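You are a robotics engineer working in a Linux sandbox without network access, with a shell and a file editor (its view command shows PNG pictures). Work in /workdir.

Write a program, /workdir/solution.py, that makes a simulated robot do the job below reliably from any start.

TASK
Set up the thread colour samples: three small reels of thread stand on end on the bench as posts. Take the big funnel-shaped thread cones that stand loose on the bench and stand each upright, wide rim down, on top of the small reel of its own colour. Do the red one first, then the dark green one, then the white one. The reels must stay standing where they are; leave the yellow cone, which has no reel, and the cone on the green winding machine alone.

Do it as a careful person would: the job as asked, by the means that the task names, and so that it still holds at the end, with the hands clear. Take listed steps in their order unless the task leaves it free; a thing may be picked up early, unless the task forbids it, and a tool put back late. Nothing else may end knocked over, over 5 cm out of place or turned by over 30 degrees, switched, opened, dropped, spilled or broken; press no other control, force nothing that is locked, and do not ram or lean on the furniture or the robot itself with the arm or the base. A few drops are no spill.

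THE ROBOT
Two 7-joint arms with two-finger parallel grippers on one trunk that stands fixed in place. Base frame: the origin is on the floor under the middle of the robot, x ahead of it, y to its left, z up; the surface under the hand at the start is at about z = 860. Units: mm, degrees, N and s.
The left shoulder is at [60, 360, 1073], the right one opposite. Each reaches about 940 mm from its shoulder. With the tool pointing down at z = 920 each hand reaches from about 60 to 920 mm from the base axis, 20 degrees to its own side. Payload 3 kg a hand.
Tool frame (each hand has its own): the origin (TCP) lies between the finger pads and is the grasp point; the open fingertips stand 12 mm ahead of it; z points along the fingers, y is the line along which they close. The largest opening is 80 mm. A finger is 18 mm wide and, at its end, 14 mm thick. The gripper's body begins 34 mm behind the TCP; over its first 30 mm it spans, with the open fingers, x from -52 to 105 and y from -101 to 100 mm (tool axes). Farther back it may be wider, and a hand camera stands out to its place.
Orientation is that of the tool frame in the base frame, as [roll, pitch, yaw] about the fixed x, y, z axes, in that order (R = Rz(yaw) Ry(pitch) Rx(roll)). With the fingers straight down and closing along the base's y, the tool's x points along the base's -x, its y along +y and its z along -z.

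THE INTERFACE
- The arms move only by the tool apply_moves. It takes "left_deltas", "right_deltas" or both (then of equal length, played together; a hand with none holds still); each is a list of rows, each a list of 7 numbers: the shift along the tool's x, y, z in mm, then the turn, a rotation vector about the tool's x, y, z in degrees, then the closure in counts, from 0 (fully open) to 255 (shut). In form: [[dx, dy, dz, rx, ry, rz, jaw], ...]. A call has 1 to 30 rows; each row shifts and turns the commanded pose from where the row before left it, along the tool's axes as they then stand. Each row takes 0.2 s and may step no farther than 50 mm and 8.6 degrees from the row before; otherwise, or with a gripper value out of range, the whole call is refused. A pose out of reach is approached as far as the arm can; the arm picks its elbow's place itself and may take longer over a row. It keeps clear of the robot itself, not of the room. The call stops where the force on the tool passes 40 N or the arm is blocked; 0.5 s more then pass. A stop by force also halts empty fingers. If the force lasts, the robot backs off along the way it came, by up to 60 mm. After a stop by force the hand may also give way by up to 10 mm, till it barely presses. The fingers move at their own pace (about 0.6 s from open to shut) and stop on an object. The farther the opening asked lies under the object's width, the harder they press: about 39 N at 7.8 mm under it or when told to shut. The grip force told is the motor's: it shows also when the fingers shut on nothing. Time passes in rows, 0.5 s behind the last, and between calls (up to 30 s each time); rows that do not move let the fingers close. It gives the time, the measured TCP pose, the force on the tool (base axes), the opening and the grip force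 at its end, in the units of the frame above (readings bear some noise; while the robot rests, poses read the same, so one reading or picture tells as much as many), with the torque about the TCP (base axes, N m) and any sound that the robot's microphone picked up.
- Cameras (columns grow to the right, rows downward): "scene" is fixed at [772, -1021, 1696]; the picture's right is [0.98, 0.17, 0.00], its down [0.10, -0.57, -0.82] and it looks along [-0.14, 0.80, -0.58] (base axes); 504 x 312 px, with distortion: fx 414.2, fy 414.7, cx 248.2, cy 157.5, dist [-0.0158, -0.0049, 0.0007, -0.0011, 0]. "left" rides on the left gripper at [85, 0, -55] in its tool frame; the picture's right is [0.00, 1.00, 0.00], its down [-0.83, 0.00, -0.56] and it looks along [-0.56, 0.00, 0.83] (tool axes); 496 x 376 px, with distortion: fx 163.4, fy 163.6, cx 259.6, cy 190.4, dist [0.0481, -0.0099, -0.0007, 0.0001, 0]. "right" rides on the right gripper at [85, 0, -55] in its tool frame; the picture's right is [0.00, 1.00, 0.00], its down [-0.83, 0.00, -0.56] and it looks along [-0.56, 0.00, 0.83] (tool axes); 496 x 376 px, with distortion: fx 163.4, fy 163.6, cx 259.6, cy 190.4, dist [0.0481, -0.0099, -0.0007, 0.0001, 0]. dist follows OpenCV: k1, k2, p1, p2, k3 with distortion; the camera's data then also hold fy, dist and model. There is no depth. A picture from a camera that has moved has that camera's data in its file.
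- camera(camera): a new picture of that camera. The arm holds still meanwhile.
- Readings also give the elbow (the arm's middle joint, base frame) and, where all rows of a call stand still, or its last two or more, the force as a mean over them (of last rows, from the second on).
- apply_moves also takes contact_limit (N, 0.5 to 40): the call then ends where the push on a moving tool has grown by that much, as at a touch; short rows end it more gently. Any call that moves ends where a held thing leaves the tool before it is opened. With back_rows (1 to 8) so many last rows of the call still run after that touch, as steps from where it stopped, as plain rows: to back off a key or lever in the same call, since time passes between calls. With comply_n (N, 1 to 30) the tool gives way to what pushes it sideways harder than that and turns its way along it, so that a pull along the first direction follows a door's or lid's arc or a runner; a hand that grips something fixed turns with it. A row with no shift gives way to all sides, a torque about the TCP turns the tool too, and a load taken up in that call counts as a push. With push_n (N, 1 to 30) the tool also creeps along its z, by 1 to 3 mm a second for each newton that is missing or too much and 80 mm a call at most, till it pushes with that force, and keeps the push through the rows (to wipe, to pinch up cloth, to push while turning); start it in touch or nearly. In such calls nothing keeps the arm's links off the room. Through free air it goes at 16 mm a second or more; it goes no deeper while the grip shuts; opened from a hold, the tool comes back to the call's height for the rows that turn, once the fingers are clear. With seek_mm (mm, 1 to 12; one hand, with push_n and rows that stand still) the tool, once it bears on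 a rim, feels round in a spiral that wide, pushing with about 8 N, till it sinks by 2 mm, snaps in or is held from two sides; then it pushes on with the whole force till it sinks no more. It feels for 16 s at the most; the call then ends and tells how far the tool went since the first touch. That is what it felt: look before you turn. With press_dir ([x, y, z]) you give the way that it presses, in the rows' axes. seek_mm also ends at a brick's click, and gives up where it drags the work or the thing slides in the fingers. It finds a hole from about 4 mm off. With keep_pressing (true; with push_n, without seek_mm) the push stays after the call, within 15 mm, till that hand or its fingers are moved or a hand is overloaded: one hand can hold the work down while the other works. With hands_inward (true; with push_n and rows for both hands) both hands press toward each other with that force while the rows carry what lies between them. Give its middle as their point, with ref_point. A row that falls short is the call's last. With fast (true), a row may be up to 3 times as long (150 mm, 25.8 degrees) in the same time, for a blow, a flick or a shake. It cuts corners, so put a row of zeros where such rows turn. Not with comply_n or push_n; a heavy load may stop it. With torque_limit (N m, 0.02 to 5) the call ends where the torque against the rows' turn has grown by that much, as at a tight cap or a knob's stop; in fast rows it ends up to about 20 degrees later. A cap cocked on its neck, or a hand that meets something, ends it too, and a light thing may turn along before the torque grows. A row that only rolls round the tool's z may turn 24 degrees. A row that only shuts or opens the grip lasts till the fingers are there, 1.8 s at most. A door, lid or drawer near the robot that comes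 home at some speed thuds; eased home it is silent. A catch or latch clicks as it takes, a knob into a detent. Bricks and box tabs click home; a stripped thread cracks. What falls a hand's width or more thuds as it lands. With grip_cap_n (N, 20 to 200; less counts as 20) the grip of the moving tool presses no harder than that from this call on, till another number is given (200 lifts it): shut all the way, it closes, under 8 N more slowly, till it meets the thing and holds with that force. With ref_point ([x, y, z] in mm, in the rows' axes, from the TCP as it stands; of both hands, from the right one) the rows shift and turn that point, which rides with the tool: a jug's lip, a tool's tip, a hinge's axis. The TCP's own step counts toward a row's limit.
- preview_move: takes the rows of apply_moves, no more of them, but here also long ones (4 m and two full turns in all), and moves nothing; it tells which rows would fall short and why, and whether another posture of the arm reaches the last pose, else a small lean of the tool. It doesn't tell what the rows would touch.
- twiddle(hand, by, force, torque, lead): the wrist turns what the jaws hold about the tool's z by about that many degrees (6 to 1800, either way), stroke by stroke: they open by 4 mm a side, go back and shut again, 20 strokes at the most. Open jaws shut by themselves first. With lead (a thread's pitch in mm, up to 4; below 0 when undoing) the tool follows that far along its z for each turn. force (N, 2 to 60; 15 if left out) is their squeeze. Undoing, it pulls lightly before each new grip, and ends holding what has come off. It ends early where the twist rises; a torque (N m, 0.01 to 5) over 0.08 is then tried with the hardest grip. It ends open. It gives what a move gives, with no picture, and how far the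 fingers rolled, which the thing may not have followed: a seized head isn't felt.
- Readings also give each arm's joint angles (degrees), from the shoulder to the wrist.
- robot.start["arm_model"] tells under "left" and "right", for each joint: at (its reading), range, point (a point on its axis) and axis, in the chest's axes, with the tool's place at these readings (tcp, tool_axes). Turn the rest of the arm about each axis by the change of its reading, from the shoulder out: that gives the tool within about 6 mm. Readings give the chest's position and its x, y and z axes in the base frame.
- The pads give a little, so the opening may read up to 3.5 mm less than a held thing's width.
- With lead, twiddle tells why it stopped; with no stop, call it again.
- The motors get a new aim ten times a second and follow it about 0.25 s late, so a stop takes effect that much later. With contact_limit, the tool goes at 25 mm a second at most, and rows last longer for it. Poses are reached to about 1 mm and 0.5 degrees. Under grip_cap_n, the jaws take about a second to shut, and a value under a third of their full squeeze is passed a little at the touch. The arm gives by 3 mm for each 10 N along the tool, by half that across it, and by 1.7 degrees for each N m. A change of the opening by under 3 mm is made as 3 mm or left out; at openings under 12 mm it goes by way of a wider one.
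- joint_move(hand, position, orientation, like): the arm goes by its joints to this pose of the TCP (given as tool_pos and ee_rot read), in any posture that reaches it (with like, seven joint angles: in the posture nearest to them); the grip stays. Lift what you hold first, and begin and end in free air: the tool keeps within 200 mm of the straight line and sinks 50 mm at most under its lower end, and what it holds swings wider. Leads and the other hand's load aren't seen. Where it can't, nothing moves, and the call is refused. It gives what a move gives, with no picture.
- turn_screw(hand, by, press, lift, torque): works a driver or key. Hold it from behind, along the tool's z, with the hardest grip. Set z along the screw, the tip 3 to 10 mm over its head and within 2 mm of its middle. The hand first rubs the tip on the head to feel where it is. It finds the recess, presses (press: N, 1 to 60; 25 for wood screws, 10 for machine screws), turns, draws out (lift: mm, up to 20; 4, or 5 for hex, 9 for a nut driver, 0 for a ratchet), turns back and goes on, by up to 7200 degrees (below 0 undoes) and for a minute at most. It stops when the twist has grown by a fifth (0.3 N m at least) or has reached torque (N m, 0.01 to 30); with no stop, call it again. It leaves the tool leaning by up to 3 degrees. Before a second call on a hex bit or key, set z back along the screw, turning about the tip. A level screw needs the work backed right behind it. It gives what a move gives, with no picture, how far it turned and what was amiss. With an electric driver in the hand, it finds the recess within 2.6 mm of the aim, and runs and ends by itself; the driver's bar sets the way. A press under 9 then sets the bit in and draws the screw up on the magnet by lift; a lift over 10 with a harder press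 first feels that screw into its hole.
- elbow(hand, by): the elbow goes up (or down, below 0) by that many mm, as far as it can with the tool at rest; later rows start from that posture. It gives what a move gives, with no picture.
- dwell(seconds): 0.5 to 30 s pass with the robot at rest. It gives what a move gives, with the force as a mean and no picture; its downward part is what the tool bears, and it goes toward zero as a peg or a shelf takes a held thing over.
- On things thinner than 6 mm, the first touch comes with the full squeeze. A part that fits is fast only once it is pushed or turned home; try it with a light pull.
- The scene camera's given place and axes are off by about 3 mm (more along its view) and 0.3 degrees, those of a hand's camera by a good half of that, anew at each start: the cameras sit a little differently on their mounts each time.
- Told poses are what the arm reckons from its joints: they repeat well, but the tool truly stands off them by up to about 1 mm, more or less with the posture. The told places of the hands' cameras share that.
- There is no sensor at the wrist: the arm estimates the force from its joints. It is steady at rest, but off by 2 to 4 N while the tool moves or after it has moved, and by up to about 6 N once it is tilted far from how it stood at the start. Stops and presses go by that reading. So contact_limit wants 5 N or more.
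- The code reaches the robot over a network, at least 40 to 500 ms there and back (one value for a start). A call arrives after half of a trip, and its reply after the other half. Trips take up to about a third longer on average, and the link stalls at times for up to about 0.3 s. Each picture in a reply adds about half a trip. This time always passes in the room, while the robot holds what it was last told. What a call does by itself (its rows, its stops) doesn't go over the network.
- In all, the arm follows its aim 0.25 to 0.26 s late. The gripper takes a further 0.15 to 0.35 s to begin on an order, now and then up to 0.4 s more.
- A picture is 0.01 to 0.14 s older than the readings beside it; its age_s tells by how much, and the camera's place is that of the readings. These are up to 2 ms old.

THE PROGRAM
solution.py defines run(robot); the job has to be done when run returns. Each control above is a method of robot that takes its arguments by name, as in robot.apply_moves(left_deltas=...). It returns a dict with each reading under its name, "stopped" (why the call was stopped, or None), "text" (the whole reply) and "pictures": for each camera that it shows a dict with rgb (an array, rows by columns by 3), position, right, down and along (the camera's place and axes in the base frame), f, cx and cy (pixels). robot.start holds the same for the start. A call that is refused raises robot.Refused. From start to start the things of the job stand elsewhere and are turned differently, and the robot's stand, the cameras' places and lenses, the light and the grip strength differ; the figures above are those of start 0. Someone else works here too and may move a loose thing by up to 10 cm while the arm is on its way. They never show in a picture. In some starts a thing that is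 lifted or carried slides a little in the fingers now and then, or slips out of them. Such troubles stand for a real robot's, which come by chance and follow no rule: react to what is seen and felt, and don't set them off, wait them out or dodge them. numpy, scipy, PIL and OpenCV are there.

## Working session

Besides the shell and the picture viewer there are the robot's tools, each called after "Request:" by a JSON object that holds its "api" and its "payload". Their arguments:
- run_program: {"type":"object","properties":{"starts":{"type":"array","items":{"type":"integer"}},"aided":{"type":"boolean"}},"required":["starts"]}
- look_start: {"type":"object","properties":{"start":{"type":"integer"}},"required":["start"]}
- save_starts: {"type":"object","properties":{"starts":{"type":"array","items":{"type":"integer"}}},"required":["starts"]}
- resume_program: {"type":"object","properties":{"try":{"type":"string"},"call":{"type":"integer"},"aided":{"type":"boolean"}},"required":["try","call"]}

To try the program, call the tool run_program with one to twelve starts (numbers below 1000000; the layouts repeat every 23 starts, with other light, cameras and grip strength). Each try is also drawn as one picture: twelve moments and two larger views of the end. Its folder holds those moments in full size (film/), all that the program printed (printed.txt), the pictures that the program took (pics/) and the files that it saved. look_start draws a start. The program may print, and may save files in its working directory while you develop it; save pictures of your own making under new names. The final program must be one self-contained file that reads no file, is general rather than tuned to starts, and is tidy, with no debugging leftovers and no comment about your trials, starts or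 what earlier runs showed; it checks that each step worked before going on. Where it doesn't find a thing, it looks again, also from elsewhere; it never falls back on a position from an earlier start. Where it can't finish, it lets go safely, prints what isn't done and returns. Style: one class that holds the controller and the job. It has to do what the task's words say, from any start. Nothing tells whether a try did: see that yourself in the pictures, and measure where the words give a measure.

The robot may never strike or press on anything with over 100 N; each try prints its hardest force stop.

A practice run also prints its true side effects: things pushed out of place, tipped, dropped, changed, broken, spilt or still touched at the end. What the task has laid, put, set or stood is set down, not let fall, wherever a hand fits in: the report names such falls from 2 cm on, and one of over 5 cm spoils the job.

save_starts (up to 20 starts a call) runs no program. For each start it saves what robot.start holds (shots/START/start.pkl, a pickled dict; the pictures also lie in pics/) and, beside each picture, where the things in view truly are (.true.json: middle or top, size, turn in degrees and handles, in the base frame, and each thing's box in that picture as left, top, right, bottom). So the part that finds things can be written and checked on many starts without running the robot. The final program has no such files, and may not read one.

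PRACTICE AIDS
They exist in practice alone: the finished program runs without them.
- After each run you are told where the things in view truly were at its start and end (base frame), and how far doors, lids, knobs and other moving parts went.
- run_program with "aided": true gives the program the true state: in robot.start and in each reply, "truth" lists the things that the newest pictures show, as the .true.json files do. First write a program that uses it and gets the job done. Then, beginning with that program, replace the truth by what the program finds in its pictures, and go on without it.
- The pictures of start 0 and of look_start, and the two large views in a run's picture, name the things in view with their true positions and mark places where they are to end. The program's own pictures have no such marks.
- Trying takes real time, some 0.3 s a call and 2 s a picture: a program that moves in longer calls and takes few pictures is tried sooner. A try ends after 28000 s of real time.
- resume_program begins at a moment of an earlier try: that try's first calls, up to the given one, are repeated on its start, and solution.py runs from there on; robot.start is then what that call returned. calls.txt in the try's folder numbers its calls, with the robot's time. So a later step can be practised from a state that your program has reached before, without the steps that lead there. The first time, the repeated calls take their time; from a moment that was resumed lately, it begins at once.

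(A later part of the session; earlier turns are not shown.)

```bash
cd /workdir && sed -n 1,420p src/p4_job.py
```

```text
# --------------------------------------------------------------------------------------- job

class ThreadSamples:
    """Keeps track of the things, drives the arms and does the job.

    A step that fails raises RuntimeError; the job then frees its hands, looks again and goes on.
    """

    KEYS = ([("cone", colour) for colour in ("red", "green", "yellow", "white")]
            + [("reel", colour) for colour in ORDER])

    def __init__(self, robot):
        self.robot = robot
        self.failures = (RuntimeError, robot.Refused)
        self.readings = robot.start
        self.arms = {hand: load_arm(robot.start, hand) for hand in SIDE}
        self.rays = {name: pixel_rays(picture) for name, picture in robot.start["pictures"].items()}
        self.random = np.random.default_rng(0)
        self.jaws = dict.fromkeys(SIDE, OPEN)
        self.things = {}  # where each (kind, colour) was last seen at rest
        self.missing = set(self.KEYS)
        self.seated = set()  # colours whose cone was set down well on its reel
        self.carrier = None  # the hand that holds a cone
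        self.grasped = self.load = None  # that cone in the tool's axes, as taken and as last seen
        self.shunned = np.zeros((len(SIDE), len(GRASPS)))  # added costs of grasps that failed
        self.room = np.zeros(bench_cells().shape[:2], np.float32)  # the map of the bench

    # ------------------------------------------------------------------------------ readings

    def pose(self, hand):
        frame = Rotation.from_euler("xyz", self.readings[f"{hand}_ee_rot"], degrees=True)
        return np.array(self.readings[f"{hand}_tool_pos"]), frame.as_matrix()

    def angles(self, hand):
        return np.array([self.readings[f"{hand}_joint angles"]], float)

    def opening(self, hand):
        return self.readings[f"{hand}_gripper_width"]

    def balls(self, hand):
        return robot_balls(self.arms[hand], self.angles(hand), hand_balls(self.opening(hand)))[0]

    def in_tool(self, hand, cone):
        """A cone in the tool's axes, with the opening at which it is held so."""
        place, frame = self.pose(hand)
        load = moved(cone, (cone.base - place) @ frame, cone.axis @ frame)
        load.opening = self.opening(hand)
        return load

    def slid(self, load):
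        """How far the held cone has slid since then: the fingers close along its taper."""
        return (load.opening - self.opening(self.carrier)) / TAPER

    def carried(self, load=None):
        """The held cone in the base frame."""
        load = load or self.load
        place, frame = self.pose(self.carrier)
        return moved(load, place + frame @ (load.base - self.slid(load) * load.axis), frame @ load.axis)

    def others(self, key):
        return [body for other, body in self.things.items() if other != key]

    @staticmethod
    def other_hand(hand):
        return "right" if hand == "left" else "left"

    # -------------------------------------------------------------------------------- moving

    def play(self, hand, rows, **limits):
        """Run rows till they end or the arm is stopped; tell why it was."""
        for first in range(0, len(rows), 30):
            self.readings = self.robot.apply_moves(**{f"{hand}_deltas": rows[first:first + 30]}, **limits)
            stopped = self.readings["stopped"]
            if hand == self.carrier and (self.opening(hand) < 30 or "left the tool" in str(stopped)):
                self.missing.add(("cone", self.load.colour))
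                self.carrier = None
                raise RuntimeError("the cone slipped out of the fingers")
            if stopped:
                return stopped
        return None

    def move(self, hand, places, frames, pace, **limits):
        """Pass through poses in straight legs, with a halt at each sharp bend."""
        (place, frame), rows, course = self.pose(hand), [], None
        for goal, goal_frame in zip(places, frames):
            shift, change = goal - place, turn_between(frame, goal_frame)
            count = int(np.ceil(max(length(shift) / pace, np.degrees(length(change)) / min(8, pace / 3))))
            if count and rows and unit(shift) @ course < 0.85:
                rows.append([0] * 6 + [self.jaws[hand]])
            for step in range(count):
                axes = turn(change * step / count) @ frame
                rows.append((np.r_[shift @ axes, np.degrees(change @ axes)] / count).tolist() + [self.jaws[hand]])
            place, frame, course = goal, goal_frame, unit(shift) if count else course
        return self.play(hand, rows, **limits)

    def slide(self, hand, place, frame=None, pace=15, **limits):
        """One straight move; tell why it was stopped, if it was."""
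        return self.move(hand, [place], [self.pose(hand)[1] if frame is None else frame], pace, **limits)

    def rise(self, hand, height=None):
        """Go straight up, by default till the open hand is clear of the cones."""
        place, frame = self.pose(hand)
        if self.slide(hand, place + (height or headroom(place, frame)) * UP, pace=12):
            raise RuntimeError("the hand was stopped on its way up")

    def set_jaws(self, hand, closure):
        self.jaws[hand] = closure
        self.play(hand, [[0] * 6 + [closure]])

    def travel(self, hand, place, frame):
        """Go to a pose by a path that clears everything.

        The hold on a cone is checked before the cone leaves the bench's level; False if it slid.
        """
        places, frames = self.route(hand, place, frame)
        load, climb = None, 0
        if hand == self.carrier:
            load = self.in_tool(hand, self.carried())
            low = (places + frames @ load.base)[:, 2] < BENCH + CARRY + 10
            climb = np.flatnonzero(low).max(initial=-1) + 1
        for part in filter(len, np.split(np.arange(len(places)), [climb])):
            stopped = self.move(hand, places[part], frames[part], pace=25 if load else 40)
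            if stopped or length(self.pose(hand)[0] - places[part[-1]]) > 12:
                raise RuntimeError(f"the {hand} hand did not arrive: {stopped or 'out of reach'}")
            if load and self.slid(load) > 5:
                return False
        return True

    def station(self, hand, pose):
        """Go to a pose that is given for the left hand, and there undo any twist of the shoulder."""
        (x, y, z), heading, tilt = pose
        place, frame = np.array([x, SIDE[hand] * y, z], float), tool_frame(SIDE[hand] * heading, tilt)
        if length(self.pose(hand)[0] - place) > 15:
            self.travel(hand, place, frame)
        easy = postures(self.arms[hand], place[None], frame[None])[0]
        if abs(self.angles(hand)[0, 2] - easy[2]) > 35:
            self.readings = self.robot.joint_move(hand=hand, position=place.tolist(), like=easy.tolist(),
                                                  orientation=self.readings[f"{hand}_ee_rot"])

    def stand_back(self, pose):
        """Take the empty hands to a station, first the one that is farther across."""
        for hand in sorted(SIDE, key=lambda hand: SIDE[hand] * self.pose(hand)[0][1]):
            try:
                if hand != self.carrier:
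                    self.station(hand, pose)
            except self.failures as error:
                print(f"The hand stays where it is: {error}.")

    # ------------------------------------------------------------------------------ planning

    def route(self, hand, goal, goal_frame, count=160):
        """The poses at the bends of a path that is bred from random ones, the cheapest varied."""
        start, frame = self.pose(hand)
        rotvec = turn_between(frame, goal_frame)
        paths = self.random_paths(hand, goal, length(rotvec), count)
        for spread in (40, 20, 10, 60, 30, 60, 30, 0):
            costs, clear = self.path_costs(hand, paths, unit(rotvec))
            order = np.lexsort((costs, ~clear))
            best = paths[order[0]]
            if clear.any() and (spread == 60 or hand != self.carrier and costs[order[0]] < 2000):
                break
            lowest = paths[..., 2].min()
            paths = np.tile(paths[order[:10]], (count // 10, 1, 1))
            centres, widths = self.random.uniform((0.5, 0.5), (6.5, 2.5), (count - 10, 2)).T[..., None]
            shifts = self.random.normal(0, spread, (count - 10, 1, 4)) * (self.random.random((count - 10, 1, 4)) < 0.6)
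            paths[10:, 1:-1] += (np.abs(np.arange(1, 7) - centres) < widths)[..., None] * shifts
            paths[..., 2] = np.maximum(paths[..., 2], lowest)
        if not clear.any():
            raise RuntimeError(f"no clear path for the {hand} hand")
        bends = best[1:][length(np.diff(best, axis=0)) > 0.1]
        return bends[:, :3], turn(np.outer(bends[:, 3] / LEVER, unit(rotvec))) @ frame

    def random_paths(self, hand, goal, angle, count):
        """Paths to a level, across by two bends and to the goal, as rows of x, y, z and turn."""
        chance, (start, frame) = self.random, self.pose(hand)
        ends = np.tile([start, goal], (count, 1, 1))
        if hand == self.carrier:
            low = BENCH + CARRY + (start - self.carried().base) @ self.carried().axis
            levels = low + chance.uniform(-200, 200, (count, 1)).clip(0)
        else:
            levels = np.maximum(chance.uniform(1000, 1220, (count, 1)), ends[..., 2])
        lifts = (levels - ends[..., 2])[..., None]
        asides = unit(chance.normal(0, 1, (count, 2, 3)) * [1, 1, 0]) * chance.uniform(65, 90, (count, 2, 1))
        corners = ends + asides * (lifts < -30)
        homeward = unit((self.arms[hand].points[0] - ends) * [1, 1, 0]) * (lifts > 30)
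        tops = corners + lifts * (UP + chance.choice([0, 0, 0.5, 1], (count, 2, 1)) * homeward)
        bends = np.array([[0.7, 0.3], [0.3, 0.7]]) @ tops
        bends[..., :2] += chance.normal(0, 1, (count, 2, 2)) * chance.choice([0, 30, 60, 120], (count, 1, 1))
        angles = np.where((angle > 1.2) & (np.arange(count) % 3 == 0), angle - 2 * np.pi, angle)
        places = np.concatenate([ends[:, :1], corners[:, :1], tops[:, :1], bends,
                                 tops[:, 1:], corners[:, 1:], ends[:, 1:]], 1)
        return np.dstack([places, LEVER * np.outer(angles, [0, 0, 0, 0.3, 0.7, 1, 1, 1])])

    def path_costs(self, hand, paths, axis, steps=36):
        """What each path costs in length, strain, crowding and risk, and whether it is clear."""
        arm, frame, tool = self.arms[hand], self.pose(hand)[1], hand_balls(self.opening(hand))
        if hand == self.carrier:
            load = cone_balls(self.in_tool(hand, self.carried()))
            tool = np.vstack([load, tool])
        things, idle = list(self.things.values()), self.balls(self.other_hand(hand))
        idle = idle[idle[:, 3] > 18]
        angles = np.repeat(self.angles(hand), len(paths), axis=0)
        at_start = clearance(robot_balls(arm, angles[:1], tool), things, self.room, idle)[0]
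        legs = np.diff(paths, axis=1)
        spans = length(legs) + 1e-6
        stride = spans.sum(axis=1) / steps
        tolls = []
        for step in range(1, steps + 1):
            shares = np.clip(1 + (step * stride[:, None] - spans.cumsum(axis=1)) / spans, 0, 1)
            poses = paths[:, 0] + (shares[..., None] * legs).sum(axis=1)
            places, frames = poses[:, :3], turn(np.outer(poses[:, 3] / LEVER, axis)) @ frame
            angles = follow(arm, angles, places, frames, 3)
            balls = robot_balls(arm, angles, tool)
            least = np.minimum(6, at_start - 1 + 0.15 * step * stride)
            tolls.append(1 + crowding(clearance(balls, things, self.room, idle), least)
                         + 0.3 * strain(arm, angles, places, frames)
                         + (self.drop_risk(balls[:, :len(load)]) if hand == self.carrier else 0))
        return np.minimum(tolls, 200).sum(axis=0) * stride, np.isfinite(tolls).all(axis=0)

    def drop_risk(self, load):
        """The harm of a fall from here: it may topple the cone, onto other things or off the bench."""
        height, centres = (load[..., 2] - load[..., 3]).min(axis=1) - BENCH, load[:, -2:-1, :2]
        room = room_at(self.room, centres)[:, 0]
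        near = sum(ramp(length(centres[:, 0] - middle(body)[:2]), 140, 55) for body in self.things.values())
        fall = ramp(height, CARRY + 2, CARRY + 25) + height / 150
        return fall * (5 + 4 * near + 5 * ramp(room, 130, 40)) + 8 * ramp(room, 50, 20)

    def pose_costs(self, hand, places, frames, key):
        """How crowded and awkward it is to open the hand in each pose and to rise from it."""
        arm = self.arms[hand]
        angles = postures(arm, places, frames)
        free = clearance(robot_balls(arm, angles, hand_balls(80)), self.others(key), self.room)
        above = places + np.outer(headroom(places, frames), UP)
        return crowding(free) + np.maximum(strain(arm, angles, places, frames),
                                           strain(arm, follow(arm, angles, above, frames, 5), above, frames))

    def swings(self, hand, cone):
        """Headings that a hand may take round a cone's axis, with what they cost."""
        if upright(cone):
            return heading_of(cone.base - self.arms[hand].points[0]) + HEADINGS, (HEADINGS / 90) ** 2
        return heading_of(cone.axis) + HEADINGS[:5], (HEADINGS[:5] / 8) ** 2

    def grasp_costs(self, cone, count):
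        """For each hand and each of the first grasps, the least cost on this cone and its heading."""
        costs, headings = np.full((2, *self.shunned.shape), np.inf)
        for side, hand in enumerate(SIDE):
            swings, tolls = self.swings(hand, cone)
            places, frames = grasp_pose(cone, GRASPS[:count, None], swings)
            table = self.pose_costs(hand, places.reshape(-1, 3), frames.reshape(-1, 3, 3),
                                    ("cone", cone.colour)).reshape(count, -1) + tolls
            costs[side, :count] = table.min(axis=1) + ((GRASPS[:count, 0] - 20) / 35) ** 2
            headings[side, :count] = swings[table.argmin(axis=1)]
        return costs, headings

    def seat(self, colour):
        """The cone as it is to stand: on its reel, a little away from a very close neighbour."""
        foot = self.things["reel", colour].base + REEL_HEIGHT * UP
        for body in self.things.values():
            if body.colour != colour and body.base[2] > BENCH + 45:
                away = (foot - body.base) * [1, 1, 0]
                foot = foot + unit(away) * np.clip(79 - length(away), 0, 3)
        return thing("cone", colour, foot)

    def free_spots(self, cone, count):
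        """Places on the bare bench, among the things but clear of them, the handiest first."""
        spots = bench_cells()[self.room > 55]
        spots = spots[((spots[:, :2] >= WORK_AREA[0]) & (spots[:, :2] <= WORK_AREA[1])).all(axis=1)]
        feet = np.column_stack([spots + 20 * UP, np.full(len(spots), 33)])
        room = np.min([gaps(feet, body) for body in self.others(("cone", cone.colour))], axis=0)
        worth = np.where(room > 25, 2 * np.minimum(room, 90) - length(spots - middle(cone)), -np.inf)
        chosen = []
        while len(chosen) < count and np.isfinite(worth).any():
            chosen.append(spots[worth.argmax()])
            worth[length(spots - chosen[-1]) < 45] = -np.inf
        return chosen

    def plan(self, cone, goal):
        """Choose a hand, a grasp and its heading, and where to go: the goal, or a change of grasp."""
        count = PLAIN_GRASPS if upright(cone) else len(GRASPS)
        picks, headings = self.grasp_costs(cone, count)
        picks += self.shunned
        onward, _ = self.grasp_costs(goal, count)
        stops = np.full(onward.shape, goal)
        spots = self.free_spots(cone, 20)
        standing = [moved(cone, spot) for spot in spots]
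        lying = [moved(cone, spot + LYING_FOOT * UP - 50 * axis * [1, 1, 0], axis)
                 for spot in spots[:8] for axis in lying_axes(heading_of(cone.axis) + np.array([0, -50, 50]))]
        for options, bearable in ((standing, 10), ([] if upright(cone) else lying, 30)):
            if (picks + onward).min() < bearable or np.isinf(picks.min()):
                break
            known = onward.copy()
            for stop in options:
                there, _ = self.grasp_costs(stop, count)
                by_way = there + (there + known).min() + 5 + length(stop.base - cone.base) / 200
                stops[by_way < onward] = stop
                onward = np.minimum(onward, by_way)
        if np.isinf((picks + onward).min()):
            raise RuntimeError(f"no clear grasp takes the {cone.colour} cone where it belongs")
        best = np.unravel_index((picks + onward).argmin(), picks.shape)
        return Record(hand=list(SIDE)[best[0]], index=best, heading=headings[best], stop=stops[best])

    def release_pose(self, goal):
        """The best tool pose in which the held cone rests as `goal` does; None if there is none."""
        hand, cone = self.carrier, self.carried()
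        load, frame = self.in_tool(hand, cone), self.pose(hand)[1]
        righted = tipping(cone.axis, UP) @ frame
        rolled = np.sign(load.axis[0]) if abs(load.axis[0]) > 0.5 else -1
        heading = heading_of(np.cross(righted[:, 1], UP) * -rolled)
        swings, costs = self.swings(hand, goal)
        frames = tipping(UP, goal.axis) @ turn(np.outer(np.radians(swings - heading), UP)) @ righted
        places = goal.base - frames @ load.base
        costs = costs + self.pose_costs(hand, places, frames, ("cone", cone.colour))
        costs += length(turn_between(frame, frames))
        best = costs.argmin()
        return (places[best], frames[best]) if np.isfinite(costs[best]) else None

    # ------------------------------------------------------------------------------- looking

    def take_views(self, cameras):
        balls = np.vstack([self.balls(hand) for hand in SIDE])
        balls[:, 3] += np.where(balls[:, 3] > 30, 8, 1)
        views = []
        for name in cameras:
            picture = self.robot.camera(camera=name)["pictures"][name]
            views.append(make_view(picture, self.rays[name], balls, name not in SIDE))
        return [view for view in views if view]

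    def update(self, cameras):
        """Bring all things up to date from new pictures."""
        views = self.take_views(cameras)
        if not views:
            return
        if self.carrier:
            self.find_load(views)
        for key in sorted(self.KEYS, key=lambda key: key in self.missing):
            if not (self.carrier and key == ("cone", self.load.colour)):
                self.find(key, views)
        if not self.room.any():
            self.room = map_bench(views, self.things.values())

    def look(self, *cameras):
        """Look, with all cameras if a thing seems gone; tell whether all is as it was."""
        things, missing = dict(self.things), set(self.missing)
        self.update(cameras)
        if self.missing - missing and cameras != CAMERAS:
            self.update(CAMERAS)
        return not self.missing - missing and all(
            key in things and length(body.base - things[key].base) < 10 for key, body in self.things.items())

    def find(self, key, views):
        """Check one thing against the views, and search for it unless it is plainly in its place."""
        kind, colour = key
        others = [body for other, body in self.things.items() if other != key and other not in self.missing]
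        others += [self.carried()] if self.carrier else []
        view_masks = [masks(view, colour, others) for view in views]
        doubtful = False
        if key in self.things:
            seen = refit(self.things[key], views, view_masks)
            if seen.support < 0.5:
                if key not in self.missing:
                    return
            elif seen.rating > 0.75:
                self.things[key] = fuse(self.things[key], seen)
                self.missing.discard(key)
                return
            elif seen.rating < 0.42:
                self.missing.add(key)
            else:
                doubtful = key not in self.missing
        fits = [search(kind, colour, views, view_masks)]
        if kind == "cone" and not (fits[0] and fits[0].rating > 0.9):
            fits.append(search(kind, colour, views, view_masks, lying=True))
        if kind == "cone" and ("reel", colour) in self.things:
            fits.append(refit(self.seat(colour), views, view_masks))
        best = max(filter(None, fits), key=merit, default=None)
        if best and best.rating > (0.85 if doubtful else 0.72) and best.support > 0.9:
            self.things[key] = best
            self.missing.discard(key)

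    def find_load(self, views):
        """Measure how the cone sits between the fingers; one that was taken lying may have swung."""
        cone = self.carried(self.grasped)
        place, frame = self.pose(self.carrier)
        closing, still, play = frame[:, 1], np.zeros(3), self.grasped.play
        across = np.cross(closing, cone.axis)
        freedoms = [np.r_[(1 + 15 * play) * across, still], np.r_[0.5 * closing, still],
                    np.r_[2 * cone.axis, still], np.r_[still, play * closing], np.r_[still, 0.01 * across]]
        view_masks = [masks(view, cone.colour, self.others(("cone", cone.colour))) for view in views]
        best = fit(cone, views, view_masks, freedoms, place)
        if best.rating < 0.85 and play > 0.1:
            for rotation in turn(np.outer(np.radians([-60, -45, -32, -20, -10, 10, 20, 32, 45, 60]), closing)):
                seed = moved(cone, place + rotation @ (cone.base - place), rotation @ cone.axis)
                other = fit(seed, views, view_masks, freedoms, place)
                best = other if merit(other) > merit(best) + 0.05 else best
        if best.rating > 0.6 and best.support > 0.1:
            self.load = self.in_tool(self.carrier, best)

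    def survey(self, colours, lookouts=(None, *LOOKOUTS)):
        """Look from one place after another, till the things of these colours are all found."""
        def wanted():
            return sorted(f"{colour} {kind}" for kind, colour in self.missing if colour in colours)

        for lookout in lookouts:
            if not wanted():
                return
            if lookout:
                self.stand_back(lookout)
            self.look(*CAMERAS)
        if wanted():
            raise RuntimeError("cannot find the " + " and the ".join(wanted()))

    # -------------------------------------------------------------------------------- the job

    def off_seat(self, colour):
        """How far the cone is seen to stand from the middle of its reel's top."""
        if ("cone", colour) in self.missing or not {("cone", colour), ("reel", colour)} <= set(self.things):
            return np.inf
        return length(self.things["cone", colour].base - self.things["reel", colour].base - REEL_HEIGHT * UP)
```

```bash
cd /workdir && sed -n 420,900p src/p4_job.py
```

```text
        return length(self.things["cone", colour].base - self.things["reel", colour].base - REEL_HEIGHT * UP)

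    def is_done(self, colour):
        return colour in self.seated and self.off_seat(colour) < 13

    def reach_for(self, key, step):
        """Bring the open fingers round the cone; False if anything has moved meanwhile."""
        hand, planned = step.hand, self.things[key]

        def grip():
            cone = self.things[key]
            veer = 0 if upright(cone) else heading_of(cone.axis) - heading_of(planned.axis)
            return grasp_pose(cone, GRASPS[step.index[1]], step.heading + veer)

        self.station(self.other_hand(hand), PARK)
        place, frame = grip()
        self.travel(hand, place + headroom(place, frame) * UP, frame)
        if not self.look(hand):
            return False
        place, frame = grip()
        stopped = (self.slide(hand, place + 45 * UP, frame)
                   or self.slide(hand, place, frame, pace=5, contact_limit=8))
        if stopped or not self.look(hand):
            self.shunned[step.index] += 4 * bool(stopped)
            self.rise(hand)
            self.look(*CAMERAS)
            return False
        if length(self.pose(hand)[0] - grip()[0]) > 2:
            self.slide(hand, *grip())
        return True

    def pick_up(self, colour):
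        """Take the cone and lift it; return how it is to rest if it needs a new grasp on the way."""
        key = "cone", colour
        for _ in range(4):
            self.survey([colour])
            seat = self.seat(colour)
            step = self.plan(self.things[key], seat)
            if self.reach_for(key, step):
                break
        else:
            raise RuntimeError("the hand did not get round the cone")
        hand = step.hand
        self.seated.discard(colour)
        self.set_jaws(hand, SHUT)
        if abs(self.opening(hand) - (69.5 - TAPER * GRASPS[step.index[1], 1])) > 6:
            self.shunned[step.index] += 4
            raise RuntimeError("the fingers did not close on the cone as expected")
        cone = self.things.pop(key)
        load = self.in_tool(hand, cone)
        load.base[1], load.axis = 0, unit(load.axis * [1, 0, 1])
        load.play = 0.02 if upright(cone) else 0.2
        self.carrier, self.grasped, self.load = hand, load, load
        self.rise(hand, CARRY if upright(cone) else 2 * CARRY)
        if not upright(cone):
            self.look(hand, "scene")
        return None if step.stop is seat else step.stop

    def touch_down(self, hand, depth):
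        """Lower the hand till it is stopped twice at one height; False if it sinks by `depth`."""
        floor, last = self.pose(hand)[0] - depth * UP, np.inf
        for _ in range(6):
            if not self.slide(hand, floor, pace=1.5, contact_limit=5):
                break
            height = self.pose(hand)[0][2]
            if last - height < 1.5:
                return True
            last = height
        return False

    def let_go(self):
        """Open the fingers round the cone where it rests, rise clear of it and look at it."""
        hand, cone = self.carrier, self.carried()
        if upright(cone):
            level, axis = REEL_HEIGHT * (cone.base[2] > BENCH + REEL_HEIGHT / 2), UP
        else:
            level, axis = LYING_FOOT, lying_axes(heading_of(cone.axis))[0]
        self.things["cone", cone.colour] = moved(cone, [*cone.base[:2], BENCH + level], axis)
        self.carrier = None
        self.set_jaws(hand, OPEN)
        self.rise(hand)
        self.look(hand)

    def lower(self):
        """Set the held cone down just where it is."""
        self.touch_down(self.carrier, self.carried().base[2] - BENCH + 15)
        self.let_go()

    def set_down(self, stop=None):
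        """Stand the held cone on its reel, or make it rest on the bench as `stop` does."""
        hand, colour, hover = self.carrier, self.load.colour, CARRY if stop else HOVER

        def goal():
            return stop or self.seat(colour)

        def in_line(offset, angle):
            cone = self.carried()
            return (length((cone.base - goal().base)[:2]) < offset
                    and cone.axis @ goal().axis > np.cos(np.radians(angle)))

        for _ in range(5):
            cone = self.carried()
            if self.slid(self.grasped) > MOST_SLIDE and upright(cone) and cone.base[2] < BENCH + 30:
                self.lower()
                raise RuntimeError("the cone slid too far in the fingers")
            self.survey([] if stop else [colour])
            pose = self.release_pose(goal())
            if pose is None:
                raise RuntimeError("the cone cannot be set down there with this grasp")
            if not (self.travel(hand, pose[0] + hover * UP, pose[1])
                    and self.look(hand, "scene") and in_line(12, 8)):
                continue
            cone, (place, frame) = self.carried(), self.pose(hand)
            righting = tipping(cone.axis, goal().axis)
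            self.slide(hand, goal().base + 10 * UP + righting @ (place - cone.base), righting @ frame, pace=6)
            if self.touch_down(hand, 24) and self.look(hand) and in_line(7, 7):
                if abs(self.carried().base[2] - goal().base[2]) < 12:
                    self.let_go()
                    if self.off_seat(colour) < 8:
                        self.seated.add(colour)
                    return
            self.rise(hand, max(5, goal().base[2] + hover - self.carried().base[2]))
            self.look(hand)
        raise RuntimeError("the cone did not come to rest in its place")

    def put_back(self):
        """Put the held cone on a free spot of the bench, standing if the grasp allows."""
        cone = self.carried()
        spots = self.free_spots(cone, 20)
        stops = [moved(cone, spot) for spot in spots]
        stops += [moved(cone, spot + LYING_FOOT * UP - 50 * axis * [1, 1, 0], axis)
                  for spot in spots[:8] for axis in lying_axes(np.arange(0, 360, 60))]
        stop = next(filter(self.release_pose, stops), None)
        if stop:
            self.set_down(stop)

    def free_hands(self):
        """After a failed step: put a held cone down, open the hands and lift them."""
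        for way in (self.put_back, self.lower):
            try:
                if self.carrier:
                    way()
            except self.failures as error:
                print(f"While putting the cone down: {error}.")
        for hand in SIDE:
            if self.jaws[hand] != OPEN:
                self.set_jaws(hand, OPEN)
            place = self.pose(hand)[0]
            if place[2] < 1080:
                self.slide(hand, np.r_[place[:2], 1090], pace=12)

    def work_on(self, colour):
        """Take a cone one stage nearer to its seat; after a failure, free the hands and look."""
        try:
            self.set_down(self.pick_up(colour))
        except self.failures as error:
            print(f"The {colour} cone: {error}.")
            self.free_hands()
            self.look(*CAMERAS)

    def left_over(self):
        return [colour for colour in ORDER if not self.is_done(colour)]

    def run(self):
        try:
            self.survey((*ORDER, "yellow"), LOOKOUTS)
        except RuntimeError as error:
            print(f"At the outset: {error}.")
        tries = dict.fromkeys(ORDER, 10)
        while self.left_over() and tries[self.left_over()[0]]:
            colour = self.left_over()[0]
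            tries[colour] -= 1
            self.work_on(colour)
            if not (self.left_over() and tries[colour]):
                self.stand_back(LOOKOUTS[0])
                self.look(*CAMERAS)
        if self.left_over():
            print("Not done: " + ", ".join(f"the {colour} cone" for colour in self.left_over()) + ".")
        else:
            print("All three cones stand on their reels.")


def run(robot):
    ThreadSamples(robot).run()
```

```bash
cd /workdir && cat src/dev.py mk.sh && cat sim.py && cat rp.py && ls runs/ && ls runs/009_start2 runs/009_start23
```

```text
# ---- development harness
import pickle, time, traceback, builtins
from itertools import combinations
np.set_printoptions(precision=1, suppress=True, linewidth=220)
RATED={}; TRACE=[]
def T(*a): TRACE.append(' '.join(str(x) for x in a))
def print(*a): T('>>>',*a); builtins.print(*a)
_refit=refit
def refit(body,views,view_masks):
    b=_refit(body,views,view_masks); k=body.kind,body.colour
    if k not in RATED: RATED[k]=f"{b.rating:.2f}/{b.support:.1f}"
    return b
_fit=fit
FITS=[]
def fit(*a):
    b=_fit(*a); FITS.append(b); return b
def label(truth,last):
    tr=[t for t in truth if t['name'] in('thread cone','reel of thread')]
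    names=[t['name'][0] for t in tr]; cur={}
    if names[:6]==['t','r']*3:
        for i,c in enumerate(ORDER): cur['cone',c]=tr[2*i]; cur['reel',c]=tr[2*i+1]
        if len(tr)>6: cur['cone','yellow']=tr[6]
    elif last:
        keys=[(k,c) for c in ORDER for k in('cone','reel')]+[('cone','yellow')]; best=None
        for sub in combinations(keys,len(tr)):
            if all(k[0][0]==('c' if n=='t' else 'r') for k,n in zip(sub,names)):
                cost=sum(min(300,np.linalg.norm(np.subtract(t['centre'],last[k]['centre']))) if k in last else 150 for k,t in zip(sub,tr))
                if best is None or cost<best[0]: best=cost,sub
        if best: cur=dict(zip(best[1],tr))
    return cur
class Dev(ThreadSamples):
    def __init__(self, robot):
        super().__init__(robot); self.log=[]; self.truth=None; self.t0=time.process_time(); self.last={}
        self.pics=[]; job=self
        class R:
            Refused=robot.Refused; start=robot.start
            def apply_moves(s,**k): return robot.apply_moves(**k)
            def joint_move(s,**k):
                T('JOINT_MOVE',k); r=robot.joint_move(**k); T('   ->',r[k['hand']+'_joint angles'],r['stopped']); return r
            def camera(s,camera):
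                r=robot.camera(camera=camera); job.pics.append((camera,r['pictures'][camera])); job.truth=r.get('truth')
                if job.truth: job.last.update(label(job.truth,job.last))
                return r
        self.robot=R()
    def play(self, hand, rows, **limits):
        try: return super().play(hand, rows, **limits)
        finally:
            r=self.readings
            T(f"  {r['clock']:6.1f} {hand[0]} rows {len(rows):2d} {r[hand+'_tool_pos']} {r[hand+'_ee_rot']} q{np.round(r[hand+'_joint angles']).astype(int).tolist()} w{r[hand+'_gripper_width']} F{r[hand+'_force']} {(r['stopped'] or '')[:75]}")
            if r['stopped'] and not limits: builtins.print('STOP',r['clock'],r['stopped'][:80])
    def plan(self, cone, goal):
        t=time.process_time(); r=super().plan(cone,goal)
        s=f"PLAN {self.readings['clock']:.0f}s {cone.colour} {'up' if upright(cone) else 'LYING'} {r.hand} {GRASPS[r.index[1]]} head {r.heading:.0f}"+('' if r.stop is goal else f" via {r.stop.base} {'up' if upright(r.stop) else 'lying'}")+f" cpu {time.process_time()-t:.1f}"
        print(s); return r
    def update(self,cameras):
        self.pics=[]; t=time.process_time()
        V=lambda b: b and vars(b).copy()
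        before=dict(things={k:V(v) for k,v in self.things.items()},missing=set(self.missing),carrier=self.carrier,load=V(self.load),grasped=V(self.grasped),readings={k:v for k,v in self.readings.items() if k not in('pictures','arm_model')})
        old=dict(self.things); RATED.clear(); oldload=self.load; FITS.clear()
        super().update(cameras)
        self.log.append(dict(before,pics=self.pics,truth=self.truth))
        out=[]
        for k in self.KEYS:
            held=self.carrier and k==('cone',self.load.colour)
            b=self.carried() if held else self.things.get(k)
            if b is None: continue
            s=f"{k[0][0]}{k[1][0]}"
            if not held and b is old.get(k):
                if k in RATED and not RATED[k].endswith('/0.0'): out.append(f"{s}~{RATED[k]}")
                continue
            if k in self.last:
                tr=self.last[k]; e=middle(b)-tr['centre']
                s+=f"({e[0]:.0f},{e[1]:.0f},{e[2]:.0f})"
                if held or tr['tilt']: s+=f"t{np.degrees(np.arccos(min(1,b.axis[2]))):.0f}/{tr['tilt']}"
            else:
                s+=f"[{b.base[0]:.0f},{b.base[1]:.0f},{b.base[2]:.0f}]"
                if held or not upright(b): s+=f"t{np.degrees(np.arccos(min(1,b.axis[2]))):.0f}"
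            s+=f" HELD{'' if self.load is not oldload else '(kept)'} {FITS[0].rating:.2f}/{FITS[0].support:.1f}" if held and FITS else f" {RATED.get(k,'')}"
            out.append(s)
        T(f"LOOK{len(self.log)-1} {'/'.join(c[0] for c in cameras)} {time.process_time()-t:.1f}s",' '.join(out),'MISSING '+str(sorted(self.missing)) if self.missing else '')
JOB=Dev
def run(robot):
    job=JOB(robot)
    try: job.run()
    except Exception: print(traceback.format_exc())
    print('cpu',round(time.process_time()-job.t0,1),'clock',job.readings['clock'])
    open('trace.txt','w').write('\n'.join(TRACE)+'\n')
    pickle.dump(dict(start={k:v for k,v in robot.start.items()},log=job.log),open('log.pkl','wb'))
#!/bin/bash
cd /workdir
cat src/p0_head.py src/p1_geom.py src/p2_arm.py src/p3_see.py src/p4_job.py > core.py
if [ "$1" = final ]; then cp core.py solution.py; else cat core.py src/dev.py ${2:+src/$2} > solution.py; fi
python3 -m py_compile solution.py
"""kinematic fake robot: truth instead of vision"""
import pickle, json, sys, time, traceback, copy
import numpy as np
from core import *
import core
np.set_printoptions(precision=1, suppress=True, linewidth=220)
YELLOW={}
def layout(n):
    start=pickle.load(open(f'shots/{n}/start.pkl','rb'))
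    tr=json.load(open(f'shots/{n}/pics/000_scene.true.json'))
    tr=tr['things'] if isinstance(tr,dict) and 'things' in tr else tr
    tr=[t for t in tr if t['name'] in('thread cone','reel of thread')]
    keys=[(k,c) for c in ORDER for k in('cone','reel')]+[('cone','yellow')]
    things={k:thing(*k,[*t['centre'][:2],BENCH]) for k,t in zip(keys,tr)}
    if ('cone','yellow') not in things: things['cone','yellow']=thing('cone','yellow',{0:[1088,2],1:[961,-31],2:[1012,12],3:[855,50],4:[961,36]}.get(n,[1060,20])+[BENCH])
    tr=json.load(open(f'shots/{n}/pics/000_scene.true.json')); tr=tr['things'] if isinstance(tr,dict) else tr
    c=[np.array(t['centre'][:2])+[0,770*(t['name'][0]=='b')] for t in tr if 'screen' in t['name']] or [np.array([800 if n==7 else 750,{3:370,7:420,10:320}.get(n,370)])]
    start['screens']=[c[0],c[0]-[0,770]]
    return start,things
class Sim:
    class Refused(Exception): pass
    def __init__(s,start,things,verbose=False):
        s.start=start; s.things=things; s.arms={h:load_arm(start,h) for h in SIDE}
        s.q={h:np.array([start[f'{h}_joint angles']],float) for h in SIDE}
        s.w=dict.fromkeys(SIDE,80.); s.held=None; s.clock=0; s.minfree=(999,None); s.notes=[]; s.verbose=verbose; s.jm=0
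        s.screens=start['screens']; s.edge=s.screens[0][0]-260; s.high=0; s.swing=0; s.colour=None
    def pose(s,h):
        p,f,_,_=forward(s.arms[h],s.q[h]); return p[0],f[0]
    def read(s,stopped=None):
        r=dict(stopped=stopped,clock=s.clock)
        for h in SIDE:
            p,f=s.pose(h); r[f'{h}_tool_pos']=p.tolist(); r[f'{h}_ee_rot']=Rotation.from_matrix(f).as_euler('xyz',degrees=True).tolist()
            r[f'{h}_joint angles']=s.q[h][0].tolist(); r[f'{h}_gripper_width']=s.w[h]
        return r
    def joint_move(s,hand,position,orientation,like):
        s.q[hand]=np.array([like]); s.clock+=3; s.jm+=1; return s.read()
    def lowest(s,c):
        sin=np.sqrt(max(0,1-c.axis[2]**2))
        return min(c.base[2]+h*c.axis[2]-r*sin for h,r in((0,33),(114,17)))
    def apply_moves(s,left_deltas=None,right_deltas=None,contact_limit=None):
        h='left' if left_deltas else 'right'; rows=left_deltas or right_deltas; arm=s.arms[h]
        assert 1<=len(rows)<=30
        p,f=s.pose(h); s.clock+=0.7
        for row in rows:
            row=np.array(row,float); s.clock+=0.2
            assert length(row[:3])<=50 and length(row[3:6])<=8.6,row
            p=p+f@row[:3]; f=f@turn(np.radians(row[3:6]))
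            old=s.q[h]
            s.q[h]=np.clip(follow(arm,s.q[h],p[None],f[None],5),arm.low,arm.high)
            pp,ff=s.pose(h)
            if length(pp-p)>5: s.notes.append(f'short {length(pp-p):.0f} q{s.q[h][0].round()}')
            if row[6]>100 and s.w[h]>79:
                s.clock+=1; s.w[h]=0
                for k,c in s.things.items():
                    hh=(pp-c.base)@c.axis
                    if k[0]=='cone' and length(pp-c.base-hh*c.axis)<10 and 0<hh<114:
                        s.w[h]=69.5-TAPER*hh; s.held=(h,k,(c.base-pp)@ff,c.axis@ff); s.pending=0 if upright(c) else s.swing
            if row[6]<100 and s.w[h]<79:
                s.w[h]=80; s.clock+=1
                if s.held and s.held[0]==h:
                    c=s.things[s.held[1]]; s.held=None
                    if upright(c): c.axis=UP.copy(); c.base[2]=BENCH+60*(c.base[2]>890)
                    else: c.axis=lying_axes(heading_of(c.axis))[0]; c.base[2]=BENCH+LYING_FOOT
            tool=hand_balls(s.w[h]); skip=None
            if s.held and s.held[0]==h:
                _,k,b,a=s.held; skip=k
                c=thing(*k,pp+ff@b,ff@a); reel=s.things.get(('reel',k[1]))
                floor=BENCH+60*(length((c.base-reel.base)[:2])<40)
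                if s.lowest(c)<floor-0.5 and s.lowest(c)<s.lowest(s.things[k])-0.05:
                    s.q[h]=old
                    if not contact_limit: s.notes.append('BUMP')
                    return s.read('contact')
                while s.pending and s.lowest(c)>BENCH+3:
                    R=turn([0,np.radians(1),0]); R=R if (ff@R@b)[2]<(ff@b)[2] else R.T
                    b,a=R@b,R@a; s.held=(h,k,b,a); s.pending-=1; c=thing(*k,pp+ff@b,ff@a)
                if s.lowest(c)>BENCH+30 and length((c.base-reel.base)[:2])>5: s.high+=0.2
                s.things[k]=c
                for kk,o in s.things.items():
                    if kk!=k and kk!=('reel',k[1]):
                        g=gaps(cone_balls(c),o).min()
                        if g<s.minfree[0]: s.minfree=g,('load',kk,round(s.clock))
            balls=robot_balls(arm,s.q[h],tool)[0]
            for kk,o in s.things.items():
                if kk==skip: continue
                g=99 if kk[0]=='cone' and length((middle(o)-pp)[:2])<45 and kk[1]==s.colour else gaps(balls,o).min()
                if g<s.minfree[0]: s.minfree=g,('arm',kk,round(s.clock),int(gaps(balls,o).argmin()))
            g=(balls[:,2]-balls[:,3]-BENCH).min()
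            if g<s.minfree[0]: s.minfree=g,('bench',round(s.clock))
            o='left' if h=='right' else 'right'; ob=robot_balls(s.arms[o],s.q[o],hand_balls(s.w[o]))[0]
            g=(cdist(balls[:,:3],ob[:,:3])-balls[:,3:]-ob[:,3]).min()
            if g<s.minfree[0]: s.minfree=g,('self',round(s.clock))
        if s.verbose: r=s.read(); print(f"  {s.clock:6.1f} {h[0]} rows {len(rows)} {np.array(r[h+'_tool_pos'])} {np.array(r[h+'_ee_rot'])} q{s.q[h][0].round().astype(int).tolist()} w{s.w[h]:.0f}")
        return s.read()
class Blind(ThreadSamples):
    def __init__(s,robot):
        super().__init__(robot); s.plans=[]
        c=bench_cells(); x,y=c[...,0],c[...,1]; taken=x<robot.edge
        for cx,cy in robot.screens: taken|=(abs(x-cx)<=160)&(abs(y-cy)<=125)
        taken|=(abs(x-cx-300)<55)&(abs(y-cy-100)<80)
        s.room=np.maximum(0,CELL*(cv2.distanceTransform(1-taken.astype(np.uint8),cv2.DIST_L2,5)-1))
    def update(s,cameras):
        s.robot.clock+=0.35*len(cameras)
        for k,b in s.robot.things.items():
            if s.carrier and k==('cone',s.load.colour): s.load=s.in_tool(s.carrier,b)
            else: s.things[k]=moved(b,b.base,b.axis); s.missing.discard(k)
    def plan(s,cone,goal):
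        s.robot.colour=cone.colour; t=time.time(); r=super().plan(cone,goal); g=GRASPS[r.index[1]]
        s.plans.append(f"{cone.colour[0]}{'' if upright(cone) else 'L'}:{r.hand[0]}{g[0]:.0f}"+(f"/{g[1]:.0f}/{g[3]:.0f}" if r.index[1]>=PLAIN_GRASPS else '')+('' if r.stop is goal else '>via'+('' if upright(r.stop) else 'L'))+(f'({time.time()-t:.0f}s)' if time.time()-t>1.5 else ''))
        if s.robot.verbose: print('PLAN',s.plans[-1],r.heading,r.stop.base)
        return r
def trial(n,verbose=False,prep=None):
    start,things=layout(n); sim=Sim(start,things,verbose); job=Blind(sim); msgs=[]
    if prep: prep(sim,job)
    core.print=(lambda *a:(msgs.append(a[0]),verbose and print(*a)))
    t=time.time()
    try: job.run()
    except Exception: msgs.append(traceback.format_exc())
    ok=all(length(things['cone',c].base-things['reel',c].base-60*UP)<6 for c in ORDER)
    return ok,f"{n} {'OK' if ok else 'FAIL'} clock {sim.clock:.0f} cpu {time.time()-t:.0f} jm{sim.jm} high {sim.high:.1f} free {sim.minfree[0]:.0f}{sim.minfree[1]} {' '.join(job.plans)} {sorted(set(m for m in msgs if not m.startswith('All')))} {sim.notes[:3]}"
if __name__=='__main__':
    v='-v' in sys.argv
    for n in [int(a) for a in sys.argv[1:] if a!='-v'] or range(23): print(trial(n,v)[1],flush=True)
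import pickle, sys, importlib, numpy as np, cv2
from core import *
import core
class Fake:
    class Refused(Exception): pass
    def __init__(s,start): s.start=start; s.pics={}
    def camera(s,camera): return {'pictures':{camera:s.pics[camera]}}
def load(run):
    d=pickle.load(open(f'runs/{run}/log.pkl','rb')); return d
def job_at(d,i,job=None):
    e=d['log'][i]
    if job is None: job=ThreadSamples(Fake(d['start']))
    job.robot.pics=dict(e['pics']); job.readings=e['readings']
    job.things={k:Record(**v) for k,v in e['things'].items()}; job.missing=set(e['missing']); job.carrier=e['carrier']; job.load=e['load'] and Record(**e['load']); job.grasped=e.get('grasped') and Record(**e['grasped'])
    return job,e
def true_things(e):
    out={}
    for i,c in enumerate(ORDER):
        for j,k in enumerate(('cone','reel')):
            t=e['truth'][2*i+j]
            out[k,c]=t
    return out
def draw(view,bodies,scale=3,cols=None):
    img=cv2.resize(view.rgb.astype(np.uint8),None,fx=scale,fy=scale,interpolation=cv2.INTER_CUBIC)
    for n,b in enumerate(bodies):
        for p in outlines(view,b):
            cv2.polylines(img,[np.round(((p.pixels+0.5)*scale-0.5)*16).astype(np.int32)],True,(cols[n] if cols else (0,255,255)),1,cv2.LINE_AA,4)
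    return img
def save(img,name): cv2.imwrite(name,img[...,::-1])
def match_truth(d):
    """label truth entries through the log by continuity; returns list of dict key->truth"""
    out=[]; last=None
    for e in d['log']:
        tr=[t for t in e['truth'] if t['name'] in('thread cone','reel of thread')]
        cur={}
        names=[t['name'][0] for t in tr]
        if names[:6]==['t','r']*3:
            for i,c in enumerate(ORDER): cur['cone',c]=tr[2*i]; cur['reel',c]=tr[2*i+1]
            if len(tr)>6: cur['cone','yellow']=tr[6]
        elif last:
            from itertools import combinations
            keys=[(k,c) for c in ORDER for k in('cone','reel')]+[('cone','yellow')]
            best=None
            for sub in combinations(keys,len(tr)):
                if all(k[0][0]==('c' if n=='t' else 'r') for k,n in zip(sub,names)):
                    cost=sum(min(300,np.linalg.norm(np.subtract(t['centre'],last[k]['centre']))) if k in last else 150 for k,t in zip(sub,tr))
                    if best is None or cost<best[0]: best=cost,sub
            cur=dict(zip(best[1],tr))
        last={**(last or {}),**cur}; out.append(cur)
    return out
003_start1
004_start0
005_start0
005_start1
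005_start2
005_start3
005_start4
005_start5
006_start0
006_start2
006_start4
006_start5
007_start10
007_start11
007_start12
007_start13
007_start14
007_start15
007_start16
007_start17
007_start6
007_start7
007_start8
007_start9
008_start12
008_start15
008_start5
009_start12
009_start13
009_start15
009_start18
009_start19
009_start2
009_start20
009_start21
009_start22
009_start23
009_start5
009_start7
runs/009_start2:
calls.txt
film
film.png
log.pkl
pics
printed.txt
solution.py
trace.txt

runs/009_start23:
calls.txt
film
film.png
log.pkl
pics
printed.txt
solution.py
trace.txt
```

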